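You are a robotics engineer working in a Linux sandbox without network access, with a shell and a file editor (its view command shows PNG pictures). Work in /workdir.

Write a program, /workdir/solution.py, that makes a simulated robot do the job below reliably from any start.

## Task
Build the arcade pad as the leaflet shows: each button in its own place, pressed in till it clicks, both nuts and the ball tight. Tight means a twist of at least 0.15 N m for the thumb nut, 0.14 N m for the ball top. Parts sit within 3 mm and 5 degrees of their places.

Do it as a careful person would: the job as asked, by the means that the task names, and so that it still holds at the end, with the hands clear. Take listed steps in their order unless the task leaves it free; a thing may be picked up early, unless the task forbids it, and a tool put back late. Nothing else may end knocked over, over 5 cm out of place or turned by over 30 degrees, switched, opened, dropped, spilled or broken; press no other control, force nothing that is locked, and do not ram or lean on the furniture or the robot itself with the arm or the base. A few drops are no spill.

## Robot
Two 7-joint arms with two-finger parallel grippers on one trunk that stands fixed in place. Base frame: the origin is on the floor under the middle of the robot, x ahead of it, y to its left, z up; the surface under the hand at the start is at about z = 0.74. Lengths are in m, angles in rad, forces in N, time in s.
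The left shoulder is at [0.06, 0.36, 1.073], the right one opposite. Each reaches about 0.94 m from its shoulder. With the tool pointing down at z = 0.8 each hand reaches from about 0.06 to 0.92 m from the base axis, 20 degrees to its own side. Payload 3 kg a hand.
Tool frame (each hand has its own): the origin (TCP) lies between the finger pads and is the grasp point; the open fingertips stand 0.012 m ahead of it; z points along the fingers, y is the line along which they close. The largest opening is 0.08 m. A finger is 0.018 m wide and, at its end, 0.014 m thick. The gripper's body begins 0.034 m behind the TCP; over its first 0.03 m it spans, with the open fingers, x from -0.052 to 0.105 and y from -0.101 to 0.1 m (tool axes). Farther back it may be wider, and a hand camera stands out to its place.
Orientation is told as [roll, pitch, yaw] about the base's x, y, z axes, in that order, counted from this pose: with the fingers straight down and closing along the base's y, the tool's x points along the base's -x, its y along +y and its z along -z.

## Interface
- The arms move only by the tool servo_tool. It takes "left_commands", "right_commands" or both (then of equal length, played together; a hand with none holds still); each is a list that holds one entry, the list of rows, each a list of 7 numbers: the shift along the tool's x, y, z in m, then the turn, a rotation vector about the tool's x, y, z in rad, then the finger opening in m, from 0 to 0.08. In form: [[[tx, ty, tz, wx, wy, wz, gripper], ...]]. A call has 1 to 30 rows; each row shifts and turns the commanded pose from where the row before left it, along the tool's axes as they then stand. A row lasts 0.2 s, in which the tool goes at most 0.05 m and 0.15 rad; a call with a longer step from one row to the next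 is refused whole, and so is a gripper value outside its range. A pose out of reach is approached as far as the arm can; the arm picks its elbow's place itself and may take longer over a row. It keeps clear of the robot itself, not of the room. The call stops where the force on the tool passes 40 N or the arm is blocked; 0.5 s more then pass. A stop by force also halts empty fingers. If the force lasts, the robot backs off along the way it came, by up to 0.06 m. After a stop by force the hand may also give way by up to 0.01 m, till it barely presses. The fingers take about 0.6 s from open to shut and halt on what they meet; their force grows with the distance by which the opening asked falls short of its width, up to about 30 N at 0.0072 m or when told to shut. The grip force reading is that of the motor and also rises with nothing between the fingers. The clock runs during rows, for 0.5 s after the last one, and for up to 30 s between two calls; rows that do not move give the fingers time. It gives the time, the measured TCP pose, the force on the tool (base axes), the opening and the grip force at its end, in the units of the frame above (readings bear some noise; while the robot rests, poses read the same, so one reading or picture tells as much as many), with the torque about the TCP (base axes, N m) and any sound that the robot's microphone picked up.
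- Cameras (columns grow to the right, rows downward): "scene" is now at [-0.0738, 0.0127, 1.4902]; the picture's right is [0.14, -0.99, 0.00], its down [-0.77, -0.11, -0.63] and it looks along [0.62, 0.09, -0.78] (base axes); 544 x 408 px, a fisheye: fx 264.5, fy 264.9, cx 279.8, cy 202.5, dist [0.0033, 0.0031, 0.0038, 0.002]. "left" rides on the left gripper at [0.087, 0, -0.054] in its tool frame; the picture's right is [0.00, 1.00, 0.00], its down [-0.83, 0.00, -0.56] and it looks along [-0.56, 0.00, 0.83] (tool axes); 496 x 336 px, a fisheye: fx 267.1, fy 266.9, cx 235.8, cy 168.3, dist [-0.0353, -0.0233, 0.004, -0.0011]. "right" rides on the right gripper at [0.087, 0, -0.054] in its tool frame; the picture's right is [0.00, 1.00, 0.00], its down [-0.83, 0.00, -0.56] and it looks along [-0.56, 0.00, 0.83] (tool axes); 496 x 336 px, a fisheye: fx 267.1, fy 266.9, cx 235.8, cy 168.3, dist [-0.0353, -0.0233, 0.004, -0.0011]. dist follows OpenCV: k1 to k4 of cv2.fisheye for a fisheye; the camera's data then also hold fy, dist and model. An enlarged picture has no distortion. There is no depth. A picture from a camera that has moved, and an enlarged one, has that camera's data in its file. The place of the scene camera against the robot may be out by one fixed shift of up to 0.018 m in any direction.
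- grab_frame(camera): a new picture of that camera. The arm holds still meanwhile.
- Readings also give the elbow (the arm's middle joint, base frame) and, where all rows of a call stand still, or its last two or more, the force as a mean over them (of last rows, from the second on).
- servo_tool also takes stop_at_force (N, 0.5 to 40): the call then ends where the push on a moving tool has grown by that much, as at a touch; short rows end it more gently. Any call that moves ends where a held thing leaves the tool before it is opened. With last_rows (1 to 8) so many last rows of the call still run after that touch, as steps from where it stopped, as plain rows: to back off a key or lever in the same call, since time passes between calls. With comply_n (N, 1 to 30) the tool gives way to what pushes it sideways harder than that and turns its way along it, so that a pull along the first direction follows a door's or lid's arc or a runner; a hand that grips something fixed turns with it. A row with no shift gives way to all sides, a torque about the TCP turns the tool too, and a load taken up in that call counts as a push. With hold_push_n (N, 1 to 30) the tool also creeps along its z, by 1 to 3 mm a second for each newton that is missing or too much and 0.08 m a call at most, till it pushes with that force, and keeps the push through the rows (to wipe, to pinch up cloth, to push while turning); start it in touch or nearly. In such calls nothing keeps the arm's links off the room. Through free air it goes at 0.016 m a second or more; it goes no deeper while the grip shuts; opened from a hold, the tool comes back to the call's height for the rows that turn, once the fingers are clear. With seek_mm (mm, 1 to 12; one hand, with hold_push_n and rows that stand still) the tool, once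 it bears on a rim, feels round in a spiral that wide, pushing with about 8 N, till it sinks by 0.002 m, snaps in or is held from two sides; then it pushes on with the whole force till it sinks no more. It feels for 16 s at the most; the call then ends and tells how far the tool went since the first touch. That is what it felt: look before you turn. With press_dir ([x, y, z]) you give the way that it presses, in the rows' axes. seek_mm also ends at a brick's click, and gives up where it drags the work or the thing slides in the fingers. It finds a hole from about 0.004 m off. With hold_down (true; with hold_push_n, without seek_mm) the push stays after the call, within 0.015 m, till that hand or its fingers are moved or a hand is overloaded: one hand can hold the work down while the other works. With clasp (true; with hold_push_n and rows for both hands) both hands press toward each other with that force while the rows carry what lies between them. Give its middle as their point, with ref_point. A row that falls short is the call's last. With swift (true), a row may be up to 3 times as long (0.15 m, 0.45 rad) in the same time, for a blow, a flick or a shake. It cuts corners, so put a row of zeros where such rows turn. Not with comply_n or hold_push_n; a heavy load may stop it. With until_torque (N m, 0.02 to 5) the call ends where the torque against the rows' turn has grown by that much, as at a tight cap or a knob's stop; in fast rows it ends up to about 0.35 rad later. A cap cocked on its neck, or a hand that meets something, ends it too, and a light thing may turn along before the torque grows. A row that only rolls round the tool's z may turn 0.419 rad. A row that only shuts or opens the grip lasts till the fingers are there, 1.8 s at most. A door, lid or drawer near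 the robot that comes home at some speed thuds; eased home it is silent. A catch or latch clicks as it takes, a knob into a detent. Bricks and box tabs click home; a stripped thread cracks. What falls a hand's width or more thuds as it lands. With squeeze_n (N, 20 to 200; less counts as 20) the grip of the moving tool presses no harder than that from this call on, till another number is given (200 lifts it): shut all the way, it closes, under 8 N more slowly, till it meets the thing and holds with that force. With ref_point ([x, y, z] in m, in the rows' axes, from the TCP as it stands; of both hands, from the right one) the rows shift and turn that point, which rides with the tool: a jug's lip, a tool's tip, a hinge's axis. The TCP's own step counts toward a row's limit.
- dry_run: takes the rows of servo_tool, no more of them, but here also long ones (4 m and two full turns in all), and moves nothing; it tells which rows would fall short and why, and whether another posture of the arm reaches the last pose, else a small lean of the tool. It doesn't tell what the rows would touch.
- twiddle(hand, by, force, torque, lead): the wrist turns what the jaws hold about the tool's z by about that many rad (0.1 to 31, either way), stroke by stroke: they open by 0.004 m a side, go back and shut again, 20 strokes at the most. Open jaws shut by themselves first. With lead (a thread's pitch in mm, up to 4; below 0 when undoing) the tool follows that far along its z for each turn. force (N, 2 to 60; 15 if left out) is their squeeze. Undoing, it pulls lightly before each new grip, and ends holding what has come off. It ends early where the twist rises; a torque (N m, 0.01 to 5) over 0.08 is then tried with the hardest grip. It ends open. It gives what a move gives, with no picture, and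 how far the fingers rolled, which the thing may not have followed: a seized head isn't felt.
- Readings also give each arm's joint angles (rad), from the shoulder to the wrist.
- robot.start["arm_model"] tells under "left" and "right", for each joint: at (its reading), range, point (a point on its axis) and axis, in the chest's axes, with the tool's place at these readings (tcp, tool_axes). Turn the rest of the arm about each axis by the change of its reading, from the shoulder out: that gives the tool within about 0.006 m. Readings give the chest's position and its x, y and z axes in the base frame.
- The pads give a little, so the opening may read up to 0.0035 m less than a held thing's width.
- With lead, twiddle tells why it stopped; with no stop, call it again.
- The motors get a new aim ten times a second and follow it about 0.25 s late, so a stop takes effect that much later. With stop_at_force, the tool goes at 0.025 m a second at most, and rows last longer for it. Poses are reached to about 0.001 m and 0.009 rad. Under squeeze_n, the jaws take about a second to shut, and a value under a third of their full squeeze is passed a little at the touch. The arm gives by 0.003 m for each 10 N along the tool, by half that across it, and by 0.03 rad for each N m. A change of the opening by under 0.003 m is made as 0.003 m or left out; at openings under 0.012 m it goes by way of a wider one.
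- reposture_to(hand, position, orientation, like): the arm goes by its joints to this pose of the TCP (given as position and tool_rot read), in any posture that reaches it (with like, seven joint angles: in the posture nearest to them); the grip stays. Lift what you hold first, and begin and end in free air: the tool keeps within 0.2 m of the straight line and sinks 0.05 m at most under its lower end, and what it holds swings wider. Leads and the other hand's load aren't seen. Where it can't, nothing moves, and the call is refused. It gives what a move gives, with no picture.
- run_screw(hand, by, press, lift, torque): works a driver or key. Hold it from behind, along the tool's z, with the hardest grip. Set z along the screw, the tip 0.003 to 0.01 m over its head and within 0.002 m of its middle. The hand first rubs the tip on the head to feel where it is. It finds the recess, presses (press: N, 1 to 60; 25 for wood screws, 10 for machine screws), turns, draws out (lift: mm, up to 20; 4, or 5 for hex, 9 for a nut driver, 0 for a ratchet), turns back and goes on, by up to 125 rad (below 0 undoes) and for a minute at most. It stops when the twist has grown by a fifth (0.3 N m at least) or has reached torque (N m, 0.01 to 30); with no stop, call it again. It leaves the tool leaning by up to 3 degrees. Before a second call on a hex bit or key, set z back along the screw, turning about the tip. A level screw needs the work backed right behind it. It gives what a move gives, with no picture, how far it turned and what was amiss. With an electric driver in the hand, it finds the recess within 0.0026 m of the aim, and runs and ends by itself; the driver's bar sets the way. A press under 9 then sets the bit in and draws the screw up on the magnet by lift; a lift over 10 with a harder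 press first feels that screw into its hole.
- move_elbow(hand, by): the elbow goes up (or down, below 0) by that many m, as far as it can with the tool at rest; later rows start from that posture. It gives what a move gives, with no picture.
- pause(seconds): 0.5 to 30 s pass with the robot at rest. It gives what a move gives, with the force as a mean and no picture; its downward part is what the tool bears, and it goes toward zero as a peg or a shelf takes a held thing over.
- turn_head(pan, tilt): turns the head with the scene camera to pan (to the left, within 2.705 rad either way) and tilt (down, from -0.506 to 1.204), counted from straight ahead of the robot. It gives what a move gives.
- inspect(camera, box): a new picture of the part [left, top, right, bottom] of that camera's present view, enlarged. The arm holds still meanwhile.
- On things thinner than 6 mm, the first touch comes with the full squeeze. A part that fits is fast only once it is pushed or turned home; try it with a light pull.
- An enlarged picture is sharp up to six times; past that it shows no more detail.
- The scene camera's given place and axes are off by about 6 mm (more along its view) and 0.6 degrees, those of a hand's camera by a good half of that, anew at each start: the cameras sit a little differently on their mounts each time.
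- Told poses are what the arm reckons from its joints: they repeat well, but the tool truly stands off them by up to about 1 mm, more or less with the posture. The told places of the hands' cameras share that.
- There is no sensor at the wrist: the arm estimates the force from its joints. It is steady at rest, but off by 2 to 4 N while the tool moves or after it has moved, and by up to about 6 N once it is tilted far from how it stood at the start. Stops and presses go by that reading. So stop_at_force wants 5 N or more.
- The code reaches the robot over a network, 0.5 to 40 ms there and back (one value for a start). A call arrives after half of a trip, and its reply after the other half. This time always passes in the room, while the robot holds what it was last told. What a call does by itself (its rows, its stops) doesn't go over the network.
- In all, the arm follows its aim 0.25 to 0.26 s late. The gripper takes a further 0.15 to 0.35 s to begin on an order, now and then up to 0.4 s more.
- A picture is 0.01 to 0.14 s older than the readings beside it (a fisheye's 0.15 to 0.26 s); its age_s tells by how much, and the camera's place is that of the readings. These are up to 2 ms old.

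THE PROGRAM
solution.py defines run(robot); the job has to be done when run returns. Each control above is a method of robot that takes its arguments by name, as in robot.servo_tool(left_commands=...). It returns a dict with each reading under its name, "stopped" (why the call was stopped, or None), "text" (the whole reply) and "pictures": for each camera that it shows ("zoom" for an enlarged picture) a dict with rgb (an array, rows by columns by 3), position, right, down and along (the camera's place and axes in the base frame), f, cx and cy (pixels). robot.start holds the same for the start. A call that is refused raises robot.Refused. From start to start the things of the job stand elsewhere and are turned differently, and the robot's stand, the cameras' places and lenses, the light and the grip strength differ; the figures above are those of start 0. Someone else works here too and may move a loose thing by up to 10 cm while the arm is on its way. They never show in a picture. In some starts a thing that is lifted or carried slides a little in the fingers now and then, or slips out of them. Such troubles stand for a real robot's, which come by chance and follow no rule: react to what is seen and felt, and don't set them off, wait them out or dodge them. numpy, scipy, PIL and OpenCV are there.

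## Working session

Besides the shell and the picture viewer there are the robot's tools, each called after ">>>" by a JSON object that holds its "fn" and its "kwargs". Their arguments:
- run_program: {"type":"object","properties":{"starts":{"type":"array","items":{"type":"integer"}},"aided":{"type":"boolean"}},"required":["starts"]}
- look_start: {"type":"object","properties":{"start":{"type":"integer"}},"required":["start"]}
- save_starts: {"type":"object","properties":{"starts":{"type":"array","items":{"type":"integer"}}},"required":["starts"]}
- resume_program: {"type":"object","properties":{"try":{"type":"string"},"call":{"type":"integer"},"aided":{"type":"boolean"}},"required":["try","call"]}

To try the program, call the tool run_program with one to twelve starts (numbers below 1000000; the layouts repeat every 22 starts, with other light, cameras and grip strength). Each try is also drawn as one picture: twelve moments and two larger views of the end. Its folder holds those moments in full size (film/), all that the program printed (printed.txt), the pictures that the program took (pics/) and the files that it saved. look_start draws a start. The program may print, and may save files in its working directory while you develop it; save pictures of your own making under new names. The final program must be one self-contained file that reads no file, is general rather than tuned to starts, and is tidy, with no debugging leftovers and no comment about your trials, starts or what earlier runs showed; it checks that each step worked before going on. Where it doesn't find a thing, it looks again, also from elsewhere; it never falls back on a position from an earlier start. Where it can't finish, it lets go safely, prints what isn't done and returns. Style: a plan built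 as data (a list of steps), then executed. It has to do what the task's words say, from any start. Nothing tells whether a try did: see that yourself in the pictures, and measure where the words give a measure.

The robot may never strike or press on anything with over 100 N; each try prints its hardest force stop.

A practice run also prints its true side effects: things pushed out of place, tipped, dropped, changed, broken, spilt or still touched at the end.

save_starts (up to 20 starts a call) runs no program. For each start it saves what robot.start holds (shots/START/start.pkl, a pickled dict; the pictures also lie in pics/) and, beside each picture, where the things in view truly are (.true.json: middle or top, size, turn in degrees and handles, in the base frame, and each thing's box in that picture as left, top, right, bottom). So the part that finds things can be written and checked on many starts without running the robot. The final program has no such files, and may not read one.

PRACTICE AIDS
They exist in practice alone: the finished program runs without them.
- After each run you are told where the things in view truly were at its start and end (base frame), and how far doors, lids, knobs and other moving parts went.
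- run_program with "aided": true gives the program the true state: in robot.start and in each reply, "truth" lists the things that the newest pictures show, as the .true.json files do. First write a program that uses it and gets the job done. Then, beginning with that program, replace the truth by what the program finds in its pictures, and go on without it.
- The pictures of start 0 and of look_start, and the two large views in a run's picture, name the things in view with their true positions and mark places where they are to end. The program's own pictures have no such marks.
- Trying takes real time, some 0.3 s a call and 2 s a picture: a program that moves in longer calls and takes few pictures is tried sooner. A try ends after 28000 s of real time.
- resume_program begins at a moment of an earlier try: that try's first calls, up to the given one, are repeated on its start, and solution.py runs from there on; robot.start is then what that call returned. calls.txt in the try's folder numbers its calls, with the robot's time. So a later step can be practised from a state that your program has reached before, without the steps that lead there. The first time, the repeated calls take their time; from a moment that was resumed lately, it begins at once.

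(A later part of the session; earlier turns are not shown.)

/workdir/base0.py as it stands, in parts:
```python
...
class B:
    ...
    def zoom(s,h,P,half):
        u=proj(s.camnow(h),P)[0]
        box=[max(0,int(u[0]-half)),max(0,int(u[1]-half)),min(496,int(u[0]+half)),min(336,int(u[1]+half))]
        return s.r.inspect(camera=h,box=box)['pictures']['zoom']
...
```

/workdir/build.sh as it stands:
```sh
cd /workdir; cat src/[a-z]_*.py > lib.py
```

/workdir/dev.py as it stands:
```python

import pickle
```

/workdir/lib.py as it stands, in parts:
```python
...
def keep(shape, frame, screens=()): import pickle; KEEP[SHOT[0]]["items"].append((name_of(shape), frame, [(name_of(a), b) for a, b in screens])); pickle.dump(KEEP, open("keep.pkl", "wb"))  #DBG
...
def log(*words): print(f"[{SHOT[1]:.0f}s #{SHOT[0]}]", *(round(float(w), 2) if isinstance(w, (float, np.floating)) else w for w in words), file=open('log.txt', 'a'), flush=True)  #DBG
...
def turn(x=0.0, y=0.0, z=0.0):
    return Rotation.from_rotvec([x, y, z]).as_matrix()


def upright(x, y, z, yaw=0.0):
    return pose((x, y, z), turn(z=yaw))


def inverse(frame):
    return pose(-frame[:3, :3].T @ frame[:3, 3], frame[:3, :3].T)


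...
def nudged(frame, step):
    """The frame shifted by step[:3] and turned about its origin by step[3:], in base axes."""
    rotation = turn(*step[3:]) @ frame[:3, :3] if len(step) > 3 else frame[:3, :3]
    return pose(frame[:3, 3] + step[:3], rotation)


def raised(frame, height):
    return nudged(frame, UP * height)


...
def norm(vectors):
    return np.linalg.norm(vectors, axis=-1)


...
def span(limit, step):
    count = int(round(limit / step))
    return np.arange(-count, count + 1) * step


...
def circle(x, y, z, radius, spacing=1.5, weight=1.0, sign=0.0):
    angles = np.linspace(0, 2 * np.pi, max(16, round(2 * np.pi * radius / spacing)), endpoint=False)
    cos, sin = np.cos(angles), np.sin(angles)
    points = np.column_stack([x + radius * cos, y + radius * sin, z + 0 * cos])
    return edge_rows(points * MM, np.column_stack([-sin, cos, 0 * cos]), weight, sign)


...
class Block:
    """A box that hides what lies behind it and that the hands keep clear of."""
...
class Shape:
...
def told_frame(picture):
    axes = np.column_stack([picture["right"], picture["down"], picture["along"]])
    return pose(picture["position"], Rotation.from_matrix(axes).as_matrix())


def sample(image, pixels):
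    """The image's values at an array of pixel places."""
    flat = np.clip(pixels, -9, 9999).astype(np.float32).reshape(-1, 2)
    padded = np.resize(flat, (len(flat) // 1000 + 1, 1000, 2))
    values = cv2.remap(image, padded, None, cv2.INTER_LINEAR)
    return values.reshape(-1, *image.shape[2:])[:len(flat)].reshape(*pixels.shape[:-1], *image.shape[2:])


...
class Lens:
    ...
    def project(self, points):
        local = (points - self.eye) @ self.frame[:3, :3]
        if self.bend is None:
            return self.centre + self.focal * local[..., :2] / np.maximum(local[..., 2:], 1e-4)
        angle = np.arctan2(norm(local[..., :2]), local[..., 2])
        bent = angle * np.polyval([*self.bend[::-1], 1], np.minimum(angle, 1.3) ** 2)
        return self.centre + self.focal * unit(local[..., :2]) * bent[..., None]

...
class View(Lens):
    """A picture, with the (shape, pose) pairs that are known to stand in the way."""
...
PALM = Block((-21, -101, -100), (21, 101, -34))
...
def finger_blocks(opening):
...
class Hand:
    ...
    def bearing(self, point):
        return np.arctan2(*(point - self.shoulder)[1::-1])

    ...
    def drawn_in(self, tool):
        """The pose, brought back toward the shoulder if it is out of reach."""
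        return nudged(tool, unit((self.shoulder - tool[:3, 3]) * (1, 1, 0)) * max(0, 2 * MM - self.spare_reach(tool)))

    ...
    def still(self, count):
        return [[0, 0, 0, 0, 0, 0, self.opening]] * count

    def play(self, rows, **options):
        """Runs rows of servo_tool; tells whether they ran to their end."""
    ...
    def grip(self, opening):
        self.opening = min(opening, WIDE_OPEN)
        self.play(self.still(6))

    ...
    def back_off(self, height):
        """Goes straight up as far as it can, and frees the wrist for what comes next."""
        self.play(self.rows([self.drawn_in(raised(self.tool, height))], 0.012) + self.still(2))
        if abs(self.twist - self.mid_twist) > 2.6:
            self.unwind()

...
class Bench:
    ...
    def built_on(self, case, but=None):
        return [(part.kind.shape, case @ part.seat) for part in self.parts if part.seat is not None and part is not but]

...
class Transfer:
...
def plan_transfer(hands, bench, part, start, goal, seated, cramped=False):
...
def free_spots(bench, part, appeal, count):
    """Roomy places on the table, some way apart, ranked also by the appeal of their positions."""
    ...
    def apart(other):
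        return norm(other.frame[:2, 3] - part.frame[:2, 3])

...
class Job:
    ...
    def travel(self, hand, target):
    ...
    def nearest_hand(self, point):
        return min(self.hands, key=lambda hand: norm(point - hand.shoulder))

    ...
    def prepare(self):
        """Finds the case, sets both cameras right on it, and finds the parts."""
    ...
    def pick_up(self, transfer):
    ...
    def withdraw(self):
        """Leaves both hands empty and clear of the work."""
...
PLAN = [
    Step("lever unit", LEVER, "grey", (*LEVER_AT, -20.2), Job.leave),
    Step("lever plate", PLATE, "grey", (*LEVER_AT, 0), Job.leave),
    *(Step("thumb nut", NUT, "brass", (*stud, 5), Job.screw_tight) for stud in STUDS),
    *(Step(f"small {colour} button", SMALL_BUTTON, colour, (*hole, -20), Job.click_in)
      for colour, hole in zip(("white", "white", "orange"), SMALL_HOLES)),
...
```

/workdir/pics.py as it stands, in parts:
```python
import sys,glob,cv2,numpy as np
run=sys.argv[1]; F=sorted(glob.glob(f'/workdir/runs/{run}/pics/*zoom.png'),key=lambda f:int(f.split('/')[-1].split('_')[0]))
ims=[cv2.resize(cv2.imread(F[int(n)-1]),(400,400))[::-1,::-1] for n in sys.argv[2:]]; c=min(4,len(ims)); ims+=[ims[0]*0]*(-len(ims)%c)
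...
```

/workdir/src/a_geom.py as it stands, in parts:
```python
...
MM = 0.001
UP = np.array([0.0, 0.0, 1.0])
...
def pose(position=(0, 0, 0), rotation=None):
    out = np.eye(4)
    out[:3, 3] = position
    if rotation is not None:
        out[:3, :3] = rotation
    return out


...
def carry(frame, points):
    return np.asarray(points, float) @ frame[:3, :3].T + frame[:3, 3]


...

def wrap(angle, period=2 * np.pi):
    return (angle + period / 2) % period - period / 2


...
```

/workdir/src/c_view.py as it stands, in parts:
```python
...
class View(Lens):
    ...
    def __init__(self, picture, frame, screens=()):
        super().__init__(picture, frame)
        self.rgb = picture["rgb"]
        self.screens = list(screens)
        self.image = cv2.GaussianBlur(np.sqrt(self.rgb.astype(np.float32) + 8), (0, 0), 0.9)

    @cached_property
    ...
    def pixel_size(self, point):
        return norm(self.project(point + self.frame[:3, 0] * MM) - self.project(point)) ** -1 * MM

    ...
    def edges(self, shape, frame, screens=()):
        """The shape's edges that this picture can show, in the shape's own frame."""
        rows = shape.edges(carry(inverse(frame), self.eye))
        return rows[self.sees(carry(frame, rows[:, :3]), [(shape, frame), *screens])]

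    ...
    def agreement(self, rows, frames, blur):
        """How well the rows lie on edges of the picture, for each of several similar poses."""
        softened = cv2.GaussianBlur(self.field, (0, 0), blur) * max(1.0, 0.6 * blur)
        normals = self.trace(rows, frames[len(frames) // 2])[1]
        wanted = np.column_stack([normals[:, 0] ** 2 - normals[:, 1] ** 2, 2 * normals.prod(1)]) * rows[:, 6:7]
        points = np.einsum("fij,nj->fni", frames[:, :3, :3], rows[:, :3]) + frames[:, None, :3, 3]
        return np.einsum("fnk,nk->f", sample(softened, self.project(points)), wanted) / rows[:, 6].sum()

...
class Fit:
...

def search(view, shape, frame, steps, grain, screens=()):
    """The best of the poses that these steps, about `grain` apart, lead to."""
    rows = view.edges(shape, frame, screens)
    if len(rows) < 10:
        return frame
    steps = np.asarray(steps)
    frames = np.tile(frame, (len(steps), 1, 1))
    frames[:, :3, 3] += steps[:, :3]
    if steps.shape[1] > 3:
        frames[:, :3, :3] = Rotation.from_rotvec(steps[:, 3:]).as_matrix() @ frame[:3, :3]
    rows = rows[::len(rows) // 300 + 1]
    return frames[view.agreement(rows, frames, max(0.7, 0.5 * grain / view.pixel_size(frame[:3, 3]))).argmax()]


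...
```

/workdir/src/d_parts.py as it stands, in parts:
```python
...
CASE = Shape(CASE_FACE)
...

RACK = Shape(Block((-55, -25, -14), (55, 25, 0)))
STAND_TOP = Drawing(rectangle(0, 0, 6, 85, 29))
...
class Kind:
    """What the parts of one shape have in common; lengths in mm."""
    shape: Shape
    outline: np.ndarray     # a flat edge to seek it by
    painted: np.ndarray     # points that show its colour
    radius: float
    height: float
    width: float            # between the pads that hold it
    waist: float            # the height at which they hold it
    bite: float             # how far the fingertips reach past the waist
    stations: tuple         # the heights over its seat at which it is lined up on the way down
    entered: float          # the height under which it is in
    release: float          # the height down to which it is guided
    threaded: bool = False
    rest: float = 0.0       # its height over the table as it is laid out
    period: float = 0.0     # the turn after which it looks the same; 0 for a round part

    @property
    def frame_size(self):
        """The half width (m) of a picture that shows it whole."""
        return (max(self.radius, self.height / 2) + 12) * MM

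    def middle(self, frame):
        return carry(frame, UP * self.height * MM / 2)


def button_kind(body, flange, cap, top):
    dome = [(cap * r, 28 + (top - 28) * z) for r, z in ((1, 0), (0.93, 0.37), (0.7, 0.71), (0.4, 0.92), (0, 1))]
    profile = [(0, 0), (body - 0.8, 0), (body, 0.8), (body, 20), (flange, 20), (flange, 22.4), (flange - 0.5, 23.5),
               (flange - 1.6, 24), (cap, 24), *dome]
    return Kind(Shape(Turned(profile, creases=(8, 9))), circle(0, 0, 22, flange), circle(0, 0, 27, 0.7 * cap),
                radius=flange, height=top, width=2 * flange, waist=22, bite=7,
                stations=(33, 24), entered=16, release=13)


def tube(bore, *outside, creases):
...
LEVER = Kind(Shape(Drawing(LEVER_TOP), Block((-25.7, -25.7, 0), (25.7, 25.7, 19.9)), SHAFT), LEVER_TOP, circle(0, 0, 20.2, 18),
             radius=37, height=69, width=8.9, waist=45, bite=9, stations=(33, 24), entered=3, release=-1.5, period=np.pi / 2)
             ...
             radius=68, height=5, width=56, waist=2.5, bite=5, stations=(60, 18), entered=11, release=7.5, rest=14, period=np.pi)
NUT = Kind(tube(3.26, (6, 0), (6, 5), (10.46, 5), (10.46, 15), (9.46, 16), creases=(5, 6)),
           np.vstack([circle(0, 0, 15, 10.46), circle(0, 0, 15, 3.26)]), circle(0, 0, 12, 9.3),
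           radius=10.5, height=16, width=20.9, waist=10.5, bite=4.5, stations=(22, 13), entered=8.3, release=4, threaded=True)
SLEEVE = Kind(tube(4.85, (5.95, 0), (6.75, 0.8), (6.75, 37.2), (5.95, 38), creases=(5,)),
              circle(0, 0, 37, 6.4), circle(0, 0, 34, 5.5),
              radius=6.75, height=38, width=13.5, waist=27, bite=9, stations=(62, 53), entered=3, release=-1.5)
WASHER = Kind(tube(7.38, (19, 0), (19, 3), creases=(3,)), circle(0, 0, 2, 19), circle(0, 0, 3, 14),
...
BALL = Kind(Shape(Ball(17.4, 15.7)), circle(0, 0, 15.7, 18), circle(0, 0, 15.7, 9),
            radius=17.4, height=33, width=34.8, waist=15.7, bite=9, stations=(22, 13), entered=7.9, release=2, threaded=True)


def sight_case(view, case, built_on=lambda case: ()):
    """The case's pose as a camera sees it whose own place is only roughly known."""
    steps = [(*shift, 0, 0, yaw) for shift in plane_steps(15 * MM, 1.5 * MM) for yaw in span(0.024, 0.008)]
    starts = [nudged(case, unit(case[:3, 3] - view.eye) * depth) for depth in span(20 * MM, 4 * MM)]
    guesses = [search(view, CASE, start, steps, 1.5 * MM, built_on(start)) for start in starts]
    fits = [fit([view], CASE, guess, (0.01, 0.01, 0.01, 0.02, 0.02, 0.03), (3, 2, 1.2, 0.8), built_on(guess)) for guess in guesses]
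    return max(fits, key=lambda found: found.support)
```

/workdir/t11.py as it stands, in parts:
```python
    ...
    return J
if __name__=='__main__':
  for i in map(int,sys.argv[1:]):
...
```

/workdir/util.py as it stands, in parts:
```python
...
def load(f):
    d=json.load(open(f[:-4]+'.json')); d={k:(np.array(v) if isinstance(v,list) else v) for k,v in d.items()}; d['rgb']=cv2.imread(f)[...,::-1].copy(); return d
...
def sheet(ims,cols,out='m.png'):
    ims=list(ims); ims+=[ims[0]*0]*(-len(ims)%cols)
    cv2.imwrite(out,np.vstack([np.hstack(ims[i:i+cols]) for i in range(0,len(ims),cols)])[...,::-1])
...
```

View /workdir/m.png

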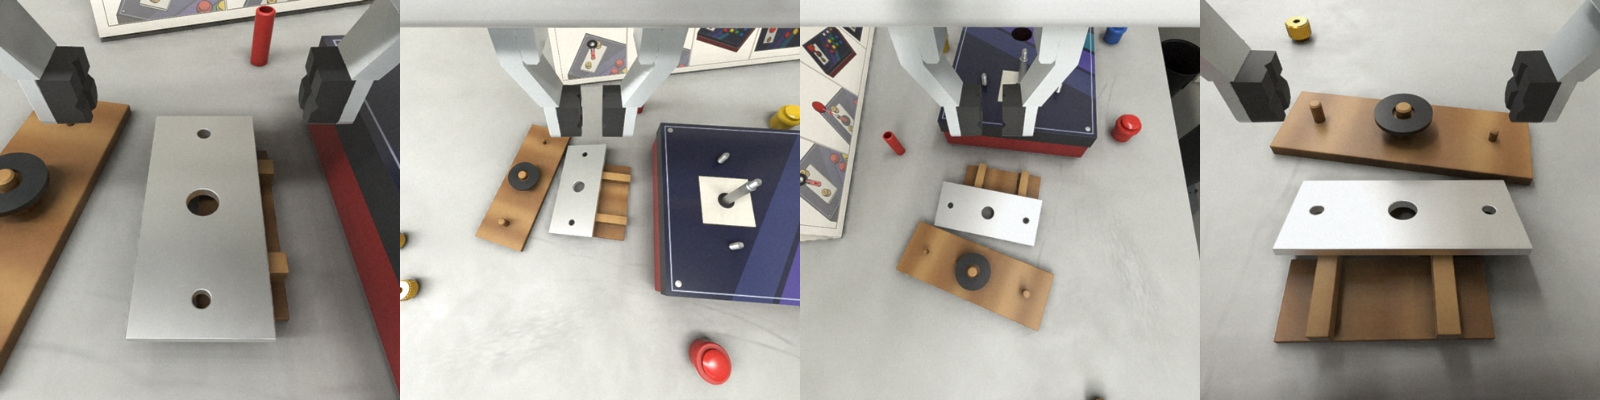

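```bash
cd /workdir && cat util.py; grep -ah '!!' runs/020_start*/log.txt | awk '{print $5}' | sort | uniq -c; grep -a -B4 -A2 "left the tool" runs/020_start5/log.txt | cut -c1-160; grep -a -B6 -A3 "at 40 N" runs/020_start7/log.txt | cut -c1-160; ls runs/020_start10/pics | head -5
```

```text
import json,glob,pickle,os
from lib import *
np.set_printoptions(suppress=True,linewidth=170,precision=3)
def load(f):
    d=json.load(open(f[:-4]+'.json')); d={k:(np.array(v) if isinstance(v,list) else v) for k,v in d.items()}; d['rgb']=cv2.imread(f)[...,::-1].copy(); return d
def draw(v,items,k=1.):
    im=cv2.resize(np.ascontiguousarray(v.rgb),None,fx=k,fy=k)
    for (sh,F),col in zip(items,[(0,255,0),(255,0,255),(255,255,0)]*9):
        for u in v.trace(v.edges(sh,F),F)[0]: cv2.circle(im,(int((u[0]+.5)*k*16-8),int((u[1]+.5)*k*16-8)),12,col,-1,cv2.LINE_AA,4)
    return np.ascontiguousarray(im[::-1,::-1])
def sheet(ims,cols,out='m.png'):
    ims=list(ims); ims+=[ims[0]*0]*(-len(ims)%cols)
    cv2.imwrite(out,np.vstack([np.hstack(ims[i:i+cols]) for i in range(0,len(ims),cols)])[...,::-1])
CASES={0:(.665,.07),1:(.665,.02),2:(.715,.02),3:(.715,.12),4:(.715,.17),5:(.665,.02),6:(.665,.02),7:(.665,-.03),8:(.665,.12),9:(.665,.12),10:(.665,.17)}
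T=pickle.load(open('/workdir/truth.pkl','rb'))
def kind_of(n):
    for k,v in (('large',LARGE_BUTTON),('small',SMALL_BUTTON),('lever unit',LEVER),('plate',PLATE),('nut',NUT),('sleeve',SLEEVE),('washer',WASHER),('ball',BALL)):
        if k in n: return v
def survey(i):
    A=pickle.load(open(f'/workdir/runs/008_start{i}/data.pkl','rb'))
    return [View(d['pic'],d['frame'],[(Shape(PALM,*finger_blocks(.08)),d['tool'])]) for d in A['data']],A['C']['right']
def true_frame(t): return upright(*t['centre'][:2],t['foot_top_z'][0],np.radians(t['yaw']+(90 if 'plate' in t['name'] else 0)))
     16 None
     55 snap
[667s #69]    seated small white button [ 0.02  0.1   0.25  0.08  0.45 -0.  ] 0.97 142
[667s #69] small white button right effort 0.61 lean 0.0 from [ 0.48 -0.32] 
[674s #70]    pick [ 0.11  0.09  0.79  0.   -0.   -0.  ] 0.85
[682s #70]    grip 26.0 [-0.02  0.39 -0.19 -0.    0.    5.33]
[683s #70]    !! right None stopped in row 6 (right hand): the held thing left the tool; the commanded pose is now the measured one
[683s #70] TROUBLE the right hand stopped in row 6 (right hand): the held thing left the tool; the commanded pose is now the measured one
[697s #72] found again small white button [ 482.68 -301.92  740.1 ] [ 0.48 -0.33  0.82]
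[697s #72] small white button right effort 0.6 lean 0.0 from [ 0.48 -0.3 ] 
[1303s #146]    load [ 0.04  0.11 -0.08] 0.88 181
[1303s #147]    case [-0.13  0.13  0.91  1.52 -0.74 -0.44] 0.91 275
[1303s #147]    off [ 0.55 -0.16 24.31  4.94 -3.61  1.97]
[1307s #147]    in (0, 0) 13.23 [-0.3 -0.7 -0.8] 
[1311s #148]    case [ 0.01 -0.37  0.62  1.94 -0.13  0.58] 0.91 403
[1311s #149]    seated large green button [-0.06  0.17  1.99  0.23  0.25 -0.  ] 1.0 162
[1318s #149]    !! right snap stopped in row 12 (right hand): the force on the tool passed its limit at 40 N (the readings are from after the stop); the command
[1318s #149]    press [0.89 0.52 1.58] [-1.1 -1.1 -0.2]
[1322s #150]    case [-0.07  0.08  0.75  2.   -0.5   0.22] 0.91 343
[1322s #151]    seated large green button [-0.12  0.28  0.49 -0.    0.64  0.  ] 1.0 155
000_left.json
000_left.png
000_right.json
000_right.png
000_scene.json
```

```bash
cd /workdir && cat > t16.py <<'EOF'
from util import *
import sys
def view_of(run,n):
    K=pickle.load(open(f'runs/{run}/keep.pkl','rb'))
    F=sorted(glob.glob(f'/workdir/runs/{run}/pics/*zoom.png'),key=lambda f:int(f.split('/')[-1].split('_')[0]))
    return View(load(F[n-1]),K[n]['frame'],[(Shape(PALM,*finger_blocks(K[n]['width'])),K[n]['tool'])]),K[n]
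def ortho(v,mid,z,half=.09,g=.0003,yaw=0):
    a=span(half,g); P=np.dstack(np.meshgrid(a,a,0.))[...,[1,0,2]]*(-1,-1,1)
    P=P@turn(z=yaw).T+(*mid,z)
    im=np.ascontiguousarray(sample(v.rgb,v.project(P)))
    for k in range(0,len(a),int(round(.01/g))): im[k,::4]=(0,255,0); im[::4,k]=(0,255,0)
    return im
if __name__=='__main__':
    v,_=view_of('020_start10',33); v2,_=view_of('020_start10',31)
    sheet([ortho(v,(.675,.381),.7395+.014,.08,1/3000,np.radians(-3)),ortho(v,(.675,.381),.7395+.004,.08,1/3000,np.radians(-3)),ortho(v2,(.675,.381),.7395+.004,.08,1/3000,np.radians(-3))],3)
EOF
python3 t16.py
```

```text
Traceback (most recent call last):
  File "/workdir/t16.py", line 14, in <module>
    v,_=view_of('020_start10',33); v2,_=view_of('020_start10',31)
        ~~~~~~~^^^^^^^^^^^^^^^^^^
  File "/workdir/t16.py", line 6, in view_of
    return View(load(F[n-1]),K[n]['frame'],[(Shape(PALM,*finger_blocks(K[n]['width'])),K[n]['tool'])]),K[n]
                             ~^^^
KeyError: 33
```

View /workdir/m.png

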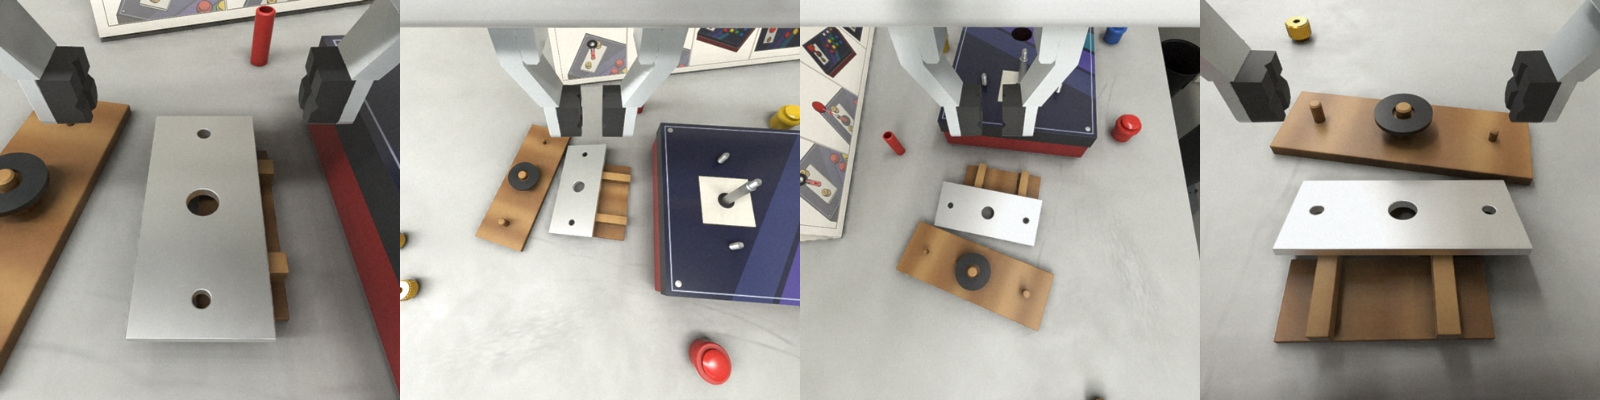

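```bash
cd /workdir && python3 - <<'EOF'
s=open('t16.py').read()
s=s.replace("""    return View(load(F[n-1]),K[n]['frame'],[(Shape(PALM,*finger_blocks(K[n]['width'])),K[n]['tool'])]),K[n]""",
"""    m=n if n in K else max(K); err=inverse(told_frame(load(F[m-1])))@K[m]['frame']; p=load(F[n-1])
    return View(p,told_frame(p)@err,[(Shape(PALM,*finger_blocks(K[n]['width'])),K[n]['tool'])] if n in K else []),K.get(n)""")
open('t16.py','w').write(s)
EOF
python3 t16.py
```

```text
(no output)
```

View /workdir/m.png

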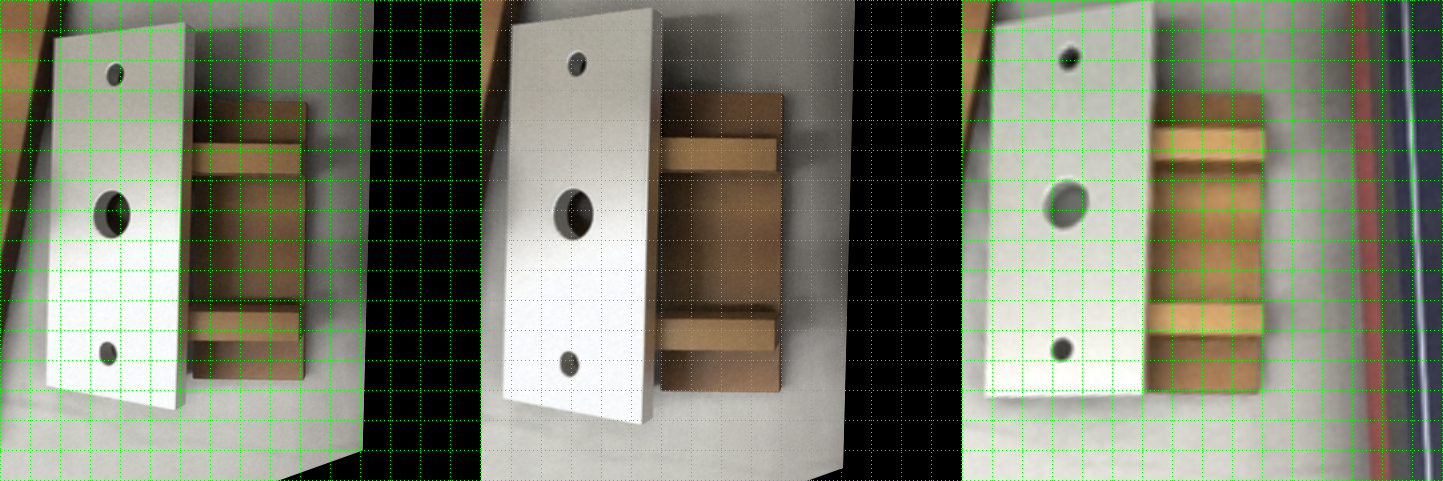

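```bash
cd /workdir && cat mk.sh && cat > e8.py <<'EOF'
def run(robot):
    job=Job(robot,PLAN); job.prepare(); B=job.bench
    rng=np.random.default_rng(1)
    for i,part in enumerate(B.parts):
        if part.kind is LEVER: continue
        try:
            spot=free_spots(B,part,lambda p:-0.3*norm(p-part.frame[:3,3])-max(.7,norm(p-job.nearest_hand(p).shoulder)),1)[0]
            tr=plan_transfer(job.hands,B,part,part.frame,raised(spot,.01),False)
            if tr.part is None: log('skip',part.name); continue
            job.pick_up(tr); h=tr.hand
            hgt=rng.uniform(.06,.1); v=(0,.02,.035)[i%3]; a=rng.uniform(0,6.28); d=np.array([np.cos(a),np.sin(a),0])
            T=raised(spot@tr.turn@inverse(h.hold),hgt)
            job.travel(h,h.drawn_in(nudged(T,-d*v*4)))
            loc=h.tool[:3,:3].T@d*v
            h.play([[*loc,0,0,0,0]]*2+[[*loc,0,0,0,.08]]*4); h.load=None; h.opening=.08; h.play(h.still(8))
            log('DROP',part.name,hgt,v,spot[:2,3]*1000,h.sounds[-3:])
            p=spot[:3,3]
            for sw in (0,-1.5*h.handed):
                view=job.view_of(h,p,.28,.2,h.bearing(p)+sw,.25); keep(part.kind.shape,spot)
            tru=robot.grab_frame(camera=h.name)['truth']
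            t=min((t for t in tru if part.name.split()[1] in t['name'] and part.name.split()[0] in t['name']),key=lambda t:norm(np.array(t.get('centre',t.get('middle')))[:2]-p[:2]),default=None)
            log('   at',t)
            if t: part.frame=upright(*t.get('centre',t.get('middle'))[:2],B.table)
        except Trouble as e:
            log('TROUBLE',e); job.hand.load=None; job.hand.grip(.08); job.hand.back_off(.06)
    job.withdraw()
EOF
sh mk.sh e8.py; python3 -c "
import json,glob
print(json.load(open(sorted(glob.glob('shots/0/pics/*scene.true.json'))[0]))[:1] if 0 else open(sorted(glob.glob('shots/0/pics/*scene.true.json'))[0]).read()[:600])"
```

```text
cd /workdir; sh build.sh; cat lib.py dev.py $1 > solution.py
{"time_s": 0.0, "things": [{"name": "lever unit", "centre": [0.514, 0.237, 0.774], "size": [0.052, 0.052, 0.069], "yaw": 23.0, "tilt": 0, "foot_top_z": [0.74, 0.809], "box": [233, 185, 251, 205]}, {"name": "lever plate", "centre": [0.755, 0.295, 0.756], "size": [0.056, 0.124, 0.005], "yaw": -103.0, "tilt": 0, "foot_top_z": [0.754, 0.759], "box": [230, 141, 254, 162]}, {"name": "shaft sleeve", "centre": [0.868, 0.389, 0.759], "size": [0.014, 0.014, 0.038], "yaw": 29.0, "tilt": 0, "foot_top_z": [0.74, 0.778]}, {"name": "dust washer", "centre": [0.725, 0.401, 0.761], "size": [0.038, 0.038, 0.003]
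```

>>> {"fn": "run_program", "kwargs": {"starts": [0,6], "aided": true}}

```text
start 0: the program ran to its end; ended at 744 s after 365 calls; force stops 0; side effects: ap white1 on the floor; picture: runs/021_start0/film.png
truly, at the start (base frame, m): lever unit middle [0.514, 0.237, 0.774], turned 23.0 degrees; lever plate middle [0.755, 0.295, 0.756], turned -103.0 degrees; shaft sleeve middle [0.868, 0.389, 0.759], turned 29.0 degrees; dust washer middle [0.725, 0.401, 0.761], turned -90.0 degrees; thumb nut middle [0.699, 0.471, 0.748], turned -132.0 degrees; thumb nut middle [0.598, 0.359, 0.748], turned -83.0 degrees; ball top middle [0.628, 0.546, 0.756], turned 116.0 degrees; large red pushbutton middle [0.871, -0.225, 0.755], turned 130.0 degrees; large red pushbutton middle [0.658, -0.353, 0.755], turned -135.0 degrees; large yellow pushbutton middle [0.521, -0.068, 0.755], turned -70.0 degrees; large yellow pushbutton middle [0.583, -0.28, 0.755], turned 149.0 degrees; large green pushbutton middle [0.487, -0.386, 0.755], turned 113.0 degrees; large green pushbutton middle [0.671, -0.191, 0.755], turned -60.0 degrees; large blue pushbutton middle [0.826, 0.037, 0.755], turned 29.0 degrees; large blue pushbutton middle [0.492, 0.079, 0.755], turned 17.0 degrees; small white pushbutton middle [0.605, -0.148, 0.755], turned 54.0 degrees
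truly, at the end (base frame, m): lever unit middle [0.513, 0.238, 0.775], turned 23.0 degrees; lever plate middle [0.499, 0.471, 0.742], turned -90.0 degrees; shaft sleeve middle [0.638, 0.314, 0.759], turned 22.0 degrees; dust washer middle [0.608, 0.467, 0.741], turned -38.0 degrees; thumb nut middle [0.675, 0.49, 0.75], turned 158.0 degrees; thumb nut middle [0.535, 0.379, 0.748], turned -83.0 degrees; ball top middle [0.708, 0.536, 0.756], turned 116.0 degrees; large red pushbutton middle [0.729, -0.274, 0.755], turned 3.0 degrees; large red pushbutton middle [0.674, -0.388, 0.756], turned 179.0 degrees; large yellow pushbutton middle [0.499, -0.064, 0.755], turned -53.0 degrees; large yellow pushbutton middle [0.582, -0.257, 0.756], turned -177.0 degrees; large green pushbutton middle [0.478, -0.282, 0.755], turned 111.0 degrees; large green pushbutton middle [0.52, -0.195, 0.755], turned -41.0 degrees; large blue pushbutton middle [0.62, -0.218, 0.756], turned 7.0 degrees; large blue pushbutton middle [0.52, 0.19, 0.755], turned 84.0 degrees; small white pushbutton middle [0.522, -0.079, 0.753], turned 135.0 degrees

start 6: the program ran to its end; ended at 690 s after 352 calls; force stops 1, the hardest at 40 N; side effects: none; picture: runs/021_start6/film.png
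truly, at the start (base frame, m): lever unit middle [0.804, 0.248, 0.774], turned 123.0 degrees; lever plate middle [0.682, 0.252, 0.756], turned -70.0 degrees; shaft sleeve middle [0.547, 0.31, 0.759], turned 87.0 degrees; dust washer middle [0.655, 0.382, 0.761], turned -93.0 degrees; thumb nut middle [0.544, 0.254, 0.748], turned 32.0 degrees; thumb nut middle [0.479, 0.321, 0.748], turned -177.0 degrees; ball top middle [0.828, 0.345, 0.756], turned 40.0 degrees; large red pushbutton middle [0.513, -0.119, 0.755], turned -13.0 degrees; large red pushbutton middle [0.534, -0.175, 0.755], turned -175.0 degrees; large yellow pushbutton middle [0.527, -0.011, 0.755], turned 56.0 degrees; large yellow pushbutton middle [0.511, -0.33, 0.755], turned -78.0 degrees; large green pushbutton middle [0.624, -0.277, 0.755], turned 154.0 degrees; large green pushbutton middle [0.679, -0.2, 0.755], turned 146.0 degrees; large blue pushbutton middle [0.874, -0.346, 0.755], turned 157.0 degrees; large blue pushbutton middle [0.78, -0.337, 0.755], turned 104.0 degrees; small white pushbutton middle [0.541, -0.449, 0.755], turned 136.0 degrees
truly, at the end (base frame, m):
```

```bash
cd /workdir
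python3 - <<'EOF'
import re,ast
for s in (0,6):
    print('==',s)
    for l in open(f'/workdir/runs/021_start{s}/log.txt'):
        if 'DROP' in l: d=l.strip()[:95]
        elif '   at' in l:
            t=ast.literal_eval(l.split(' at ',1)[1])
            print(d.ljust(96),l.split(']')[0][-4:], t and (t['centre'],t['tilt']))
        elif 'TROUBLE' in l or 'skip' in l or '!!' in l: print(l[:150].strip())
EOF
```

```text
== 0
[171s #21] DROP lever plate 0.08 0.02 [517.55 463.88] ['', '', '']                                #23 ([0.499, 0.471, 0.742], 0)
[204s #24] DROP thumb nut 0.07 0.04 [577.55 363.88] ['', '', '']                                  #26 ([0.535, 0.379, 0.748], 0)
[241s #27] DROP thumb nut 0.07 0 [667.55 483.88] ['', '', '']                                     #29 ([0.675, 0.49, 0.75], 49)
[279s #30]    !! right thud
[281s #30] DROP small white button 0.09 0.02 [ 597.55 -156.12] ['', 'thud', '']                   #32 ([0.577, -0.153, 0.753], 84)
[320s #33]    !! left thud
[322s #33] DROP small white button 0.08 0.04 [497.55   3.88] ['', 'thud', '']                     #35 ([0.373, 0.019, 0.015], 132)
[361s #36]    !! right thud
[363s #36] DROP small orange button 0.09 0 [ 637.55 -136.12] ['', 'thud', '']                     #38 ([0.841, -0.171, 0.755], 0)
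[401s #39] DROP large red button 0.07 0.02 [ 677.55 -276.12] ['', '', '']                         #41 ([0.729, -0.274, 0.755], 180)
[435s #42] DROP large red button 0.07 0.04 [ 657.55 -356.12] ['', '', '']                         #44 ([0.674, -0.388, 0.756], 84)
[467s #45] DROP large yellow button 0.07 0 [497.55 -66.12] ['', '', '']                           #47 ([0.499, -0.064, 0.755], 0)
[500s #48] DROP large yellow button 0.07 0.02 [ 587.55 -276.12] ['', '', '']                      #50 ([0.582, -0.257, 0.756], 84)
[534s #51] DROP large green button 0.09 0.04 [ 487.55 -386.12] ['', '', '']                       #53 ([0.478, -0.282, 0.755], 0)
[567s #54] DROP large green button 0.08 0 [ 657.55 -196.12] ['', '', '']                          #56 ([0.52, -0.195, 0.755], 0)
[605s #57]    !! left thud
[607s #57] DROP large blue button 0.1 0.02 [487.55  83.88] ['', 'thud', '']                       #59 ([0.52, 0.19, 0.755], 180)
[643s #60] DROP large blue button 0.08 0.04 [ 657.55 -186.12] ['', '', '']                        #62 ([0.62, -0.218, 0.756], 84)
[682s #63] DROP shaft sleeve 0.07 0 [637.55 313.88] ['', '', '']                                  #65 ([0.638, 0.314, 0.759], 0)
[718s #66] DROP dust washer 0.08 0.02 [617.55 473.88] ['', '', '']                                #68 ([0.608, 0.467, 0.741], 0)
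[735s #69] TROUBLE the ball top has been moved
== 6
[162s #21] DROP lever plate 0.08 0.02 [454.61 161.2 ] ['', '', '']                                #23 ([0.435, 0.167, 0.742], 0)
[195s #24] DROP thumb nut 0.07 0.04 [544.61 241.2 ] ['', '', '']                                  #26 ([0.515, 0.257, 0.75], 49)
[221s #27]    !! left None stopped in row 5 (left hand): the held thing left the tool; the commanded pose is now the measured one
[221s #27] TROUBLE the left hand stopped in row 5 (left hand): the held thing left the tool; the commanded pose is now the measured one
[253s #28] DROP small white button 0.07 0.02 [ 524.61 -448.8 ] ['', '', '']                       #30 ([0.655, -0.504, 0.753], 84)
[286s #31] DROP small white button 0.09 0.04 [ 454.61 -258.8 ] ['', '', '']                       #33 ([0.655, -0.504, 0.753], 84)
[318s #34] DROP small orange button 0.08 0 [ 594.61 -408.8 ] ['', '', '']                         #36 None
[350s #37]    !! right thud
[352s #37] DROP large red button 0.09 0.02 [ 534.61 -198.8 ] ['', 'thud', '']                     #39 None
[385s #40] DROP large red button 0.07 0.04 [ 504.61 -118.8 ] ['', '', '']                         #42 None
[419s #43] DROP large yellow button 0.07 0 [504.61  -8.8 ] ['', '', '']                           #45 None
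[439s #46]    !! right None stopped in row 11 (right hand): the force on the tool passed its limit at 40 N (the readings are from after the stop); the
[440s #46] TROUBLE something is in the way at the large yellow button
[469s #47] DROP large green button 0.07 0.04 [ 664.61 -208.8 ] ['', '', '']                       #49 None
[502s #50] DROP large green button 0.07 0 [ 624.61 -278.8 ] ['', '', '']                          #52 ([0.616, -0.203, 0.755], 180)
[535s #53] DROP large blue button 0.09 0.02 [ 674.61 -338.8 ] ['', '', '']                        #55 None
[570s #56] DROP large blue button 0.08 0.04 [ 674.61 -348.8 ] ['', '', '']                        #58 None
[606s #59]    !! left thud
[608s #59] DROP shaft sleeve 0.1 0 [564.61 301.2 ] ['', 'thud', '']                               #61 None
[641s #62] DROP dust washer 0.08 0.02 [584.61 301.2 ] ['', '', '']                                #64 None
[674s #65] DROP ball top 0.07 0.04 [654.61 311.2 ] ['', '', '']                                   #67 None
```

```bash
cd /workdir && python3 - <<'EOF'
import glob,cv2,numpy as np
def pic(run,n):
    F=sorted(glob.glob(f'/workdir/runs/{run}/pics/*zoom.png'),key=lambda f:int(f.split('/')[-1].split('_')[0]))
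    return cv2.resize(cv2.imread(F[n-1]),(520,520),interpolation=cv2.INTER_AREA)[::-1,::-1]
ims=[pic('021_start6',n) for n in (60,66,57)]+[pic('021_start0',n) for n in (67,61,46)]
cv2.imwrite('m.png',np.vstack([np.hstack(ims[:3]),np.hstack(ims[3:])]))
EOF
```

```text
(no output)
```

View /workdir/m.png

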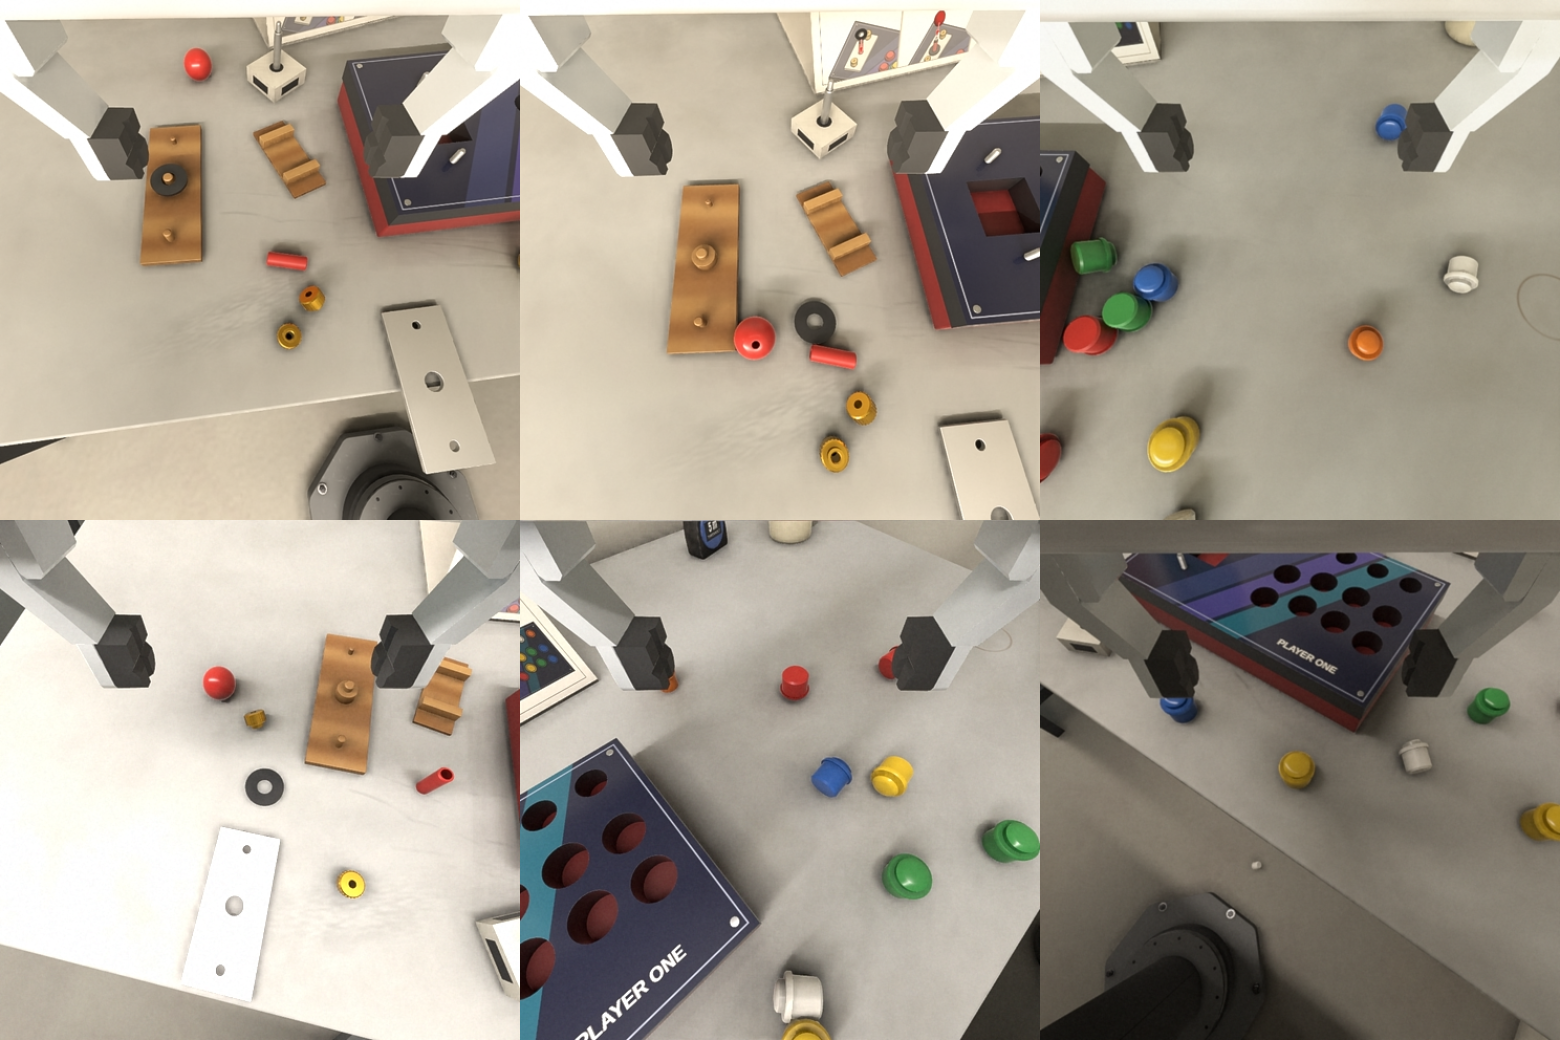

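```bash
cd /workdir && cp -r src src_v20
python3 - <<'EOF'
def edit(p,*pairs):
    s=open(p).read()
    for a,b in pairs:
        assert s.count(a)==1,(p,a,s.count(a))
        s=s.replace(a,b)
    open(p,'w').write(s)

edit('src/a_geom.py',
('''def wrap(angle''','''def axis_turn(axis):
    """The rotation that takes z to this direction and leaves y level."""
    return turn(z=np.arctan2(axis[1], axis[0])) @ turn(y=np.arccos(np.clip(axis[2], -1, 1)))


def directions(spacing):
    """Unit vectors, spread evenly about that angle apart."""
    count = int(4 * np.pi / spacing ** 2)
    height, angle = np.linspace(1, -1, count), np.arange(count) * np.pi * (3 - np.sqrt(5))
    return np.column_stack([np.sqrt(1 - height ** 2) * np.cos(angle), np.sqrt(1 - height ** 2) * np.sin(angle), height])


def wrap(angle'''))

edit('src/c_view.py',
('''        self.screens = list(screens)
''','''        self.screens = list(screens)
        self.softened = {}
'''),
('''        softened = cv2.GaussianBlur(self.field, (0, 0), blur) * max(1.0, 0.6 * blur)
''','''        blur = round(blur, 1)
        if blur not in self.softened:
            self.softened = {blur: cv2.GaussianBlur(self.field, (0, 0), blur) * max(1.0, 0.6 * blur)}
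'''),
('sample(softened, self.project(points))','sample(self.softened[blur], self.project(points))'),
('''def search(view, shape, frame, steps, grain, screens=()):
    """The best of the poses that these steps, about `grain` apart, lead to."""
    rows = view.edges(shape, frame, screens)
    if len(rows) < 10:
        return frame
    steps = np.asarray(steps)
    frames = np.tile(frame, (len(steps), 1, 1))
    frames[:, :3, 3] += steps[:, :3]
    if steps.shape[1] > 3:
        frames[:, :3, :3] = Rotation.from_rotvec(steps[:, 3:]).as_matrix() @ frame[:3, :3]
    rows = rows[::len(rows) // 300 + 1]
    return frames[view.agreement(rows, frames, max(0.7, 0.5 * grain / view.pixel_size(frame[:3, 3]))).argmax()]
''','''def search(views, shape, frame, steps, grain, screens=(), detail=300):
    """The best of the poses that these steps, about `grain` apart, lead to."""
    steps = np.asarray(steps)
    frames, scores = np.tile(frame, (len(steps), 1, 1)), -1e-6 * norm(steps)
    frames[:, :3, 3] += steps[:, :3]
    if steps.shape[1] > 3:
        frames[:, :3, :3] = Rotation.from_rotvec(steps[:, 3:]).as_matrix() @ frame[:3, :3]
    for view in views:
        rows = view.edges(shape, frame, screens)
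        if len(rows) >= 10:
            blur = max(0.7, 0.5 * grain / view.pixel_size(frame[:3, 3]))
            scores += view.agreement(rows[::len(rows) // detail + 1], frames, blur) / len(views)
    return Fit(frames[scores.argmax()], scores.max())
'''))

edit('src/d_parts.py',
('''    period: float = 0.0     # the turn after which it looks the same; 0 for a round part
''','''    period: float = 0.0     # the turn after which it looks the same; 0 for a round part
    lying: float = 0.0      # its tilt when it lies on its side; 0 if it does not come to lie so
    most_tilt: float = 0.5  # the greatest tilt at which it is sought
'''),
('''        return carry(frame, UP * self.height * MM / 2)
''','''        return carry(frame, UP * self.height * MM / 2)

    def turned(self, frame, rotation):
        """The pose with the same middle and this rotation."""
        return pose(self.middle(frame) - rotation[:, 2] * self.height * MM / 2, rotation)

    def tipped(self, spot, slant):
        """Its pose when it touches a level spot, tipped by that angle about the spot's y."""
        frame = self.turned(np.eye(4), turn(y=slant))
        section = carry(frame, self.shape.edges(np.array([0, 10.0, 0]))[:, :3])
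        return spot @ raised(frame, -section[:, 2].min() if slant else 0)
'''),
('creases=(8, 9))), circle(0, 0, 22','creases=(1, 4, 8, 9))), circle(0, 0, 22'),
('entered=16, release=13)','entered=16, release=13, lying=np.arctan2(20, flange - body), most_tilt=np.pi)'),
('(9.46, 16), creases=(5, 6))','(9.46, 16), creases=(1, 3, 5, 6))'),
('entered=8.3, release=4, threaded=True)','entered=8.3, release=4,\n           threaded=True, lying=np.pi / 2, most_tilt=np.pi)'),
('stations=(62, 53), entered=3, release=-1.5)','stations=(62, 53), entered=3, release=-1.5,\n              lying=np.pi / 2, most_tilt=1.7)'),
('entered=7.9, release=2, threaded=True)','entered=7.9, release=2,\n            threaded=True, lying=np.pi / 2, most_tilt=0)'),
('RACK = Shape(Block((-55, -25, -14), (55, 25, 0)))','RACK = Shape(Block((-50, -20, 0), (50, 20, 4)), *(Block((x - 5, -20, 0), (x + 5, 20, 14)) for x in (-28, 28)))'),
('search(view, CASE, start, steps, 1.5 * MM, built_on(start)) for','search([view], CASE, start, steps, 1.5 * MM, built_on(start)).frame for'))
EOF
grep -n "search(" src/*.py | grep -v "def search"
```

```text
src/d_parts.py:113:    guesses = [search([view], CASE, start, steps, 1.5 * MM, built_on(start)).frame for start in starts]
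src/f_bench.py:44:    frame = search(nearest, kind.shape, frame, plane_steps(within, MM), MM, screens)
src/f_bench.py:97:        found = fit([view], LEAFLET, search(view, LEAFLET, guess, steps, 0.005), (0.01, 0.01, MM, 0, 0, 0.05), (6, 4, 2))
src/h_job.py:115:            guess = search(view, CASE, bench.case, steps, MM, screens)
src/h_job.py:137:            guesses = expected, search(view, kind.shape, expected, steps, MM, screens)
src/h_job.py:154:        guess = search(view, kind.shape, frame, [UP * z * MM for z in np.arange(-1, kind.entered + 1, 0.5)], MM, screens)
```

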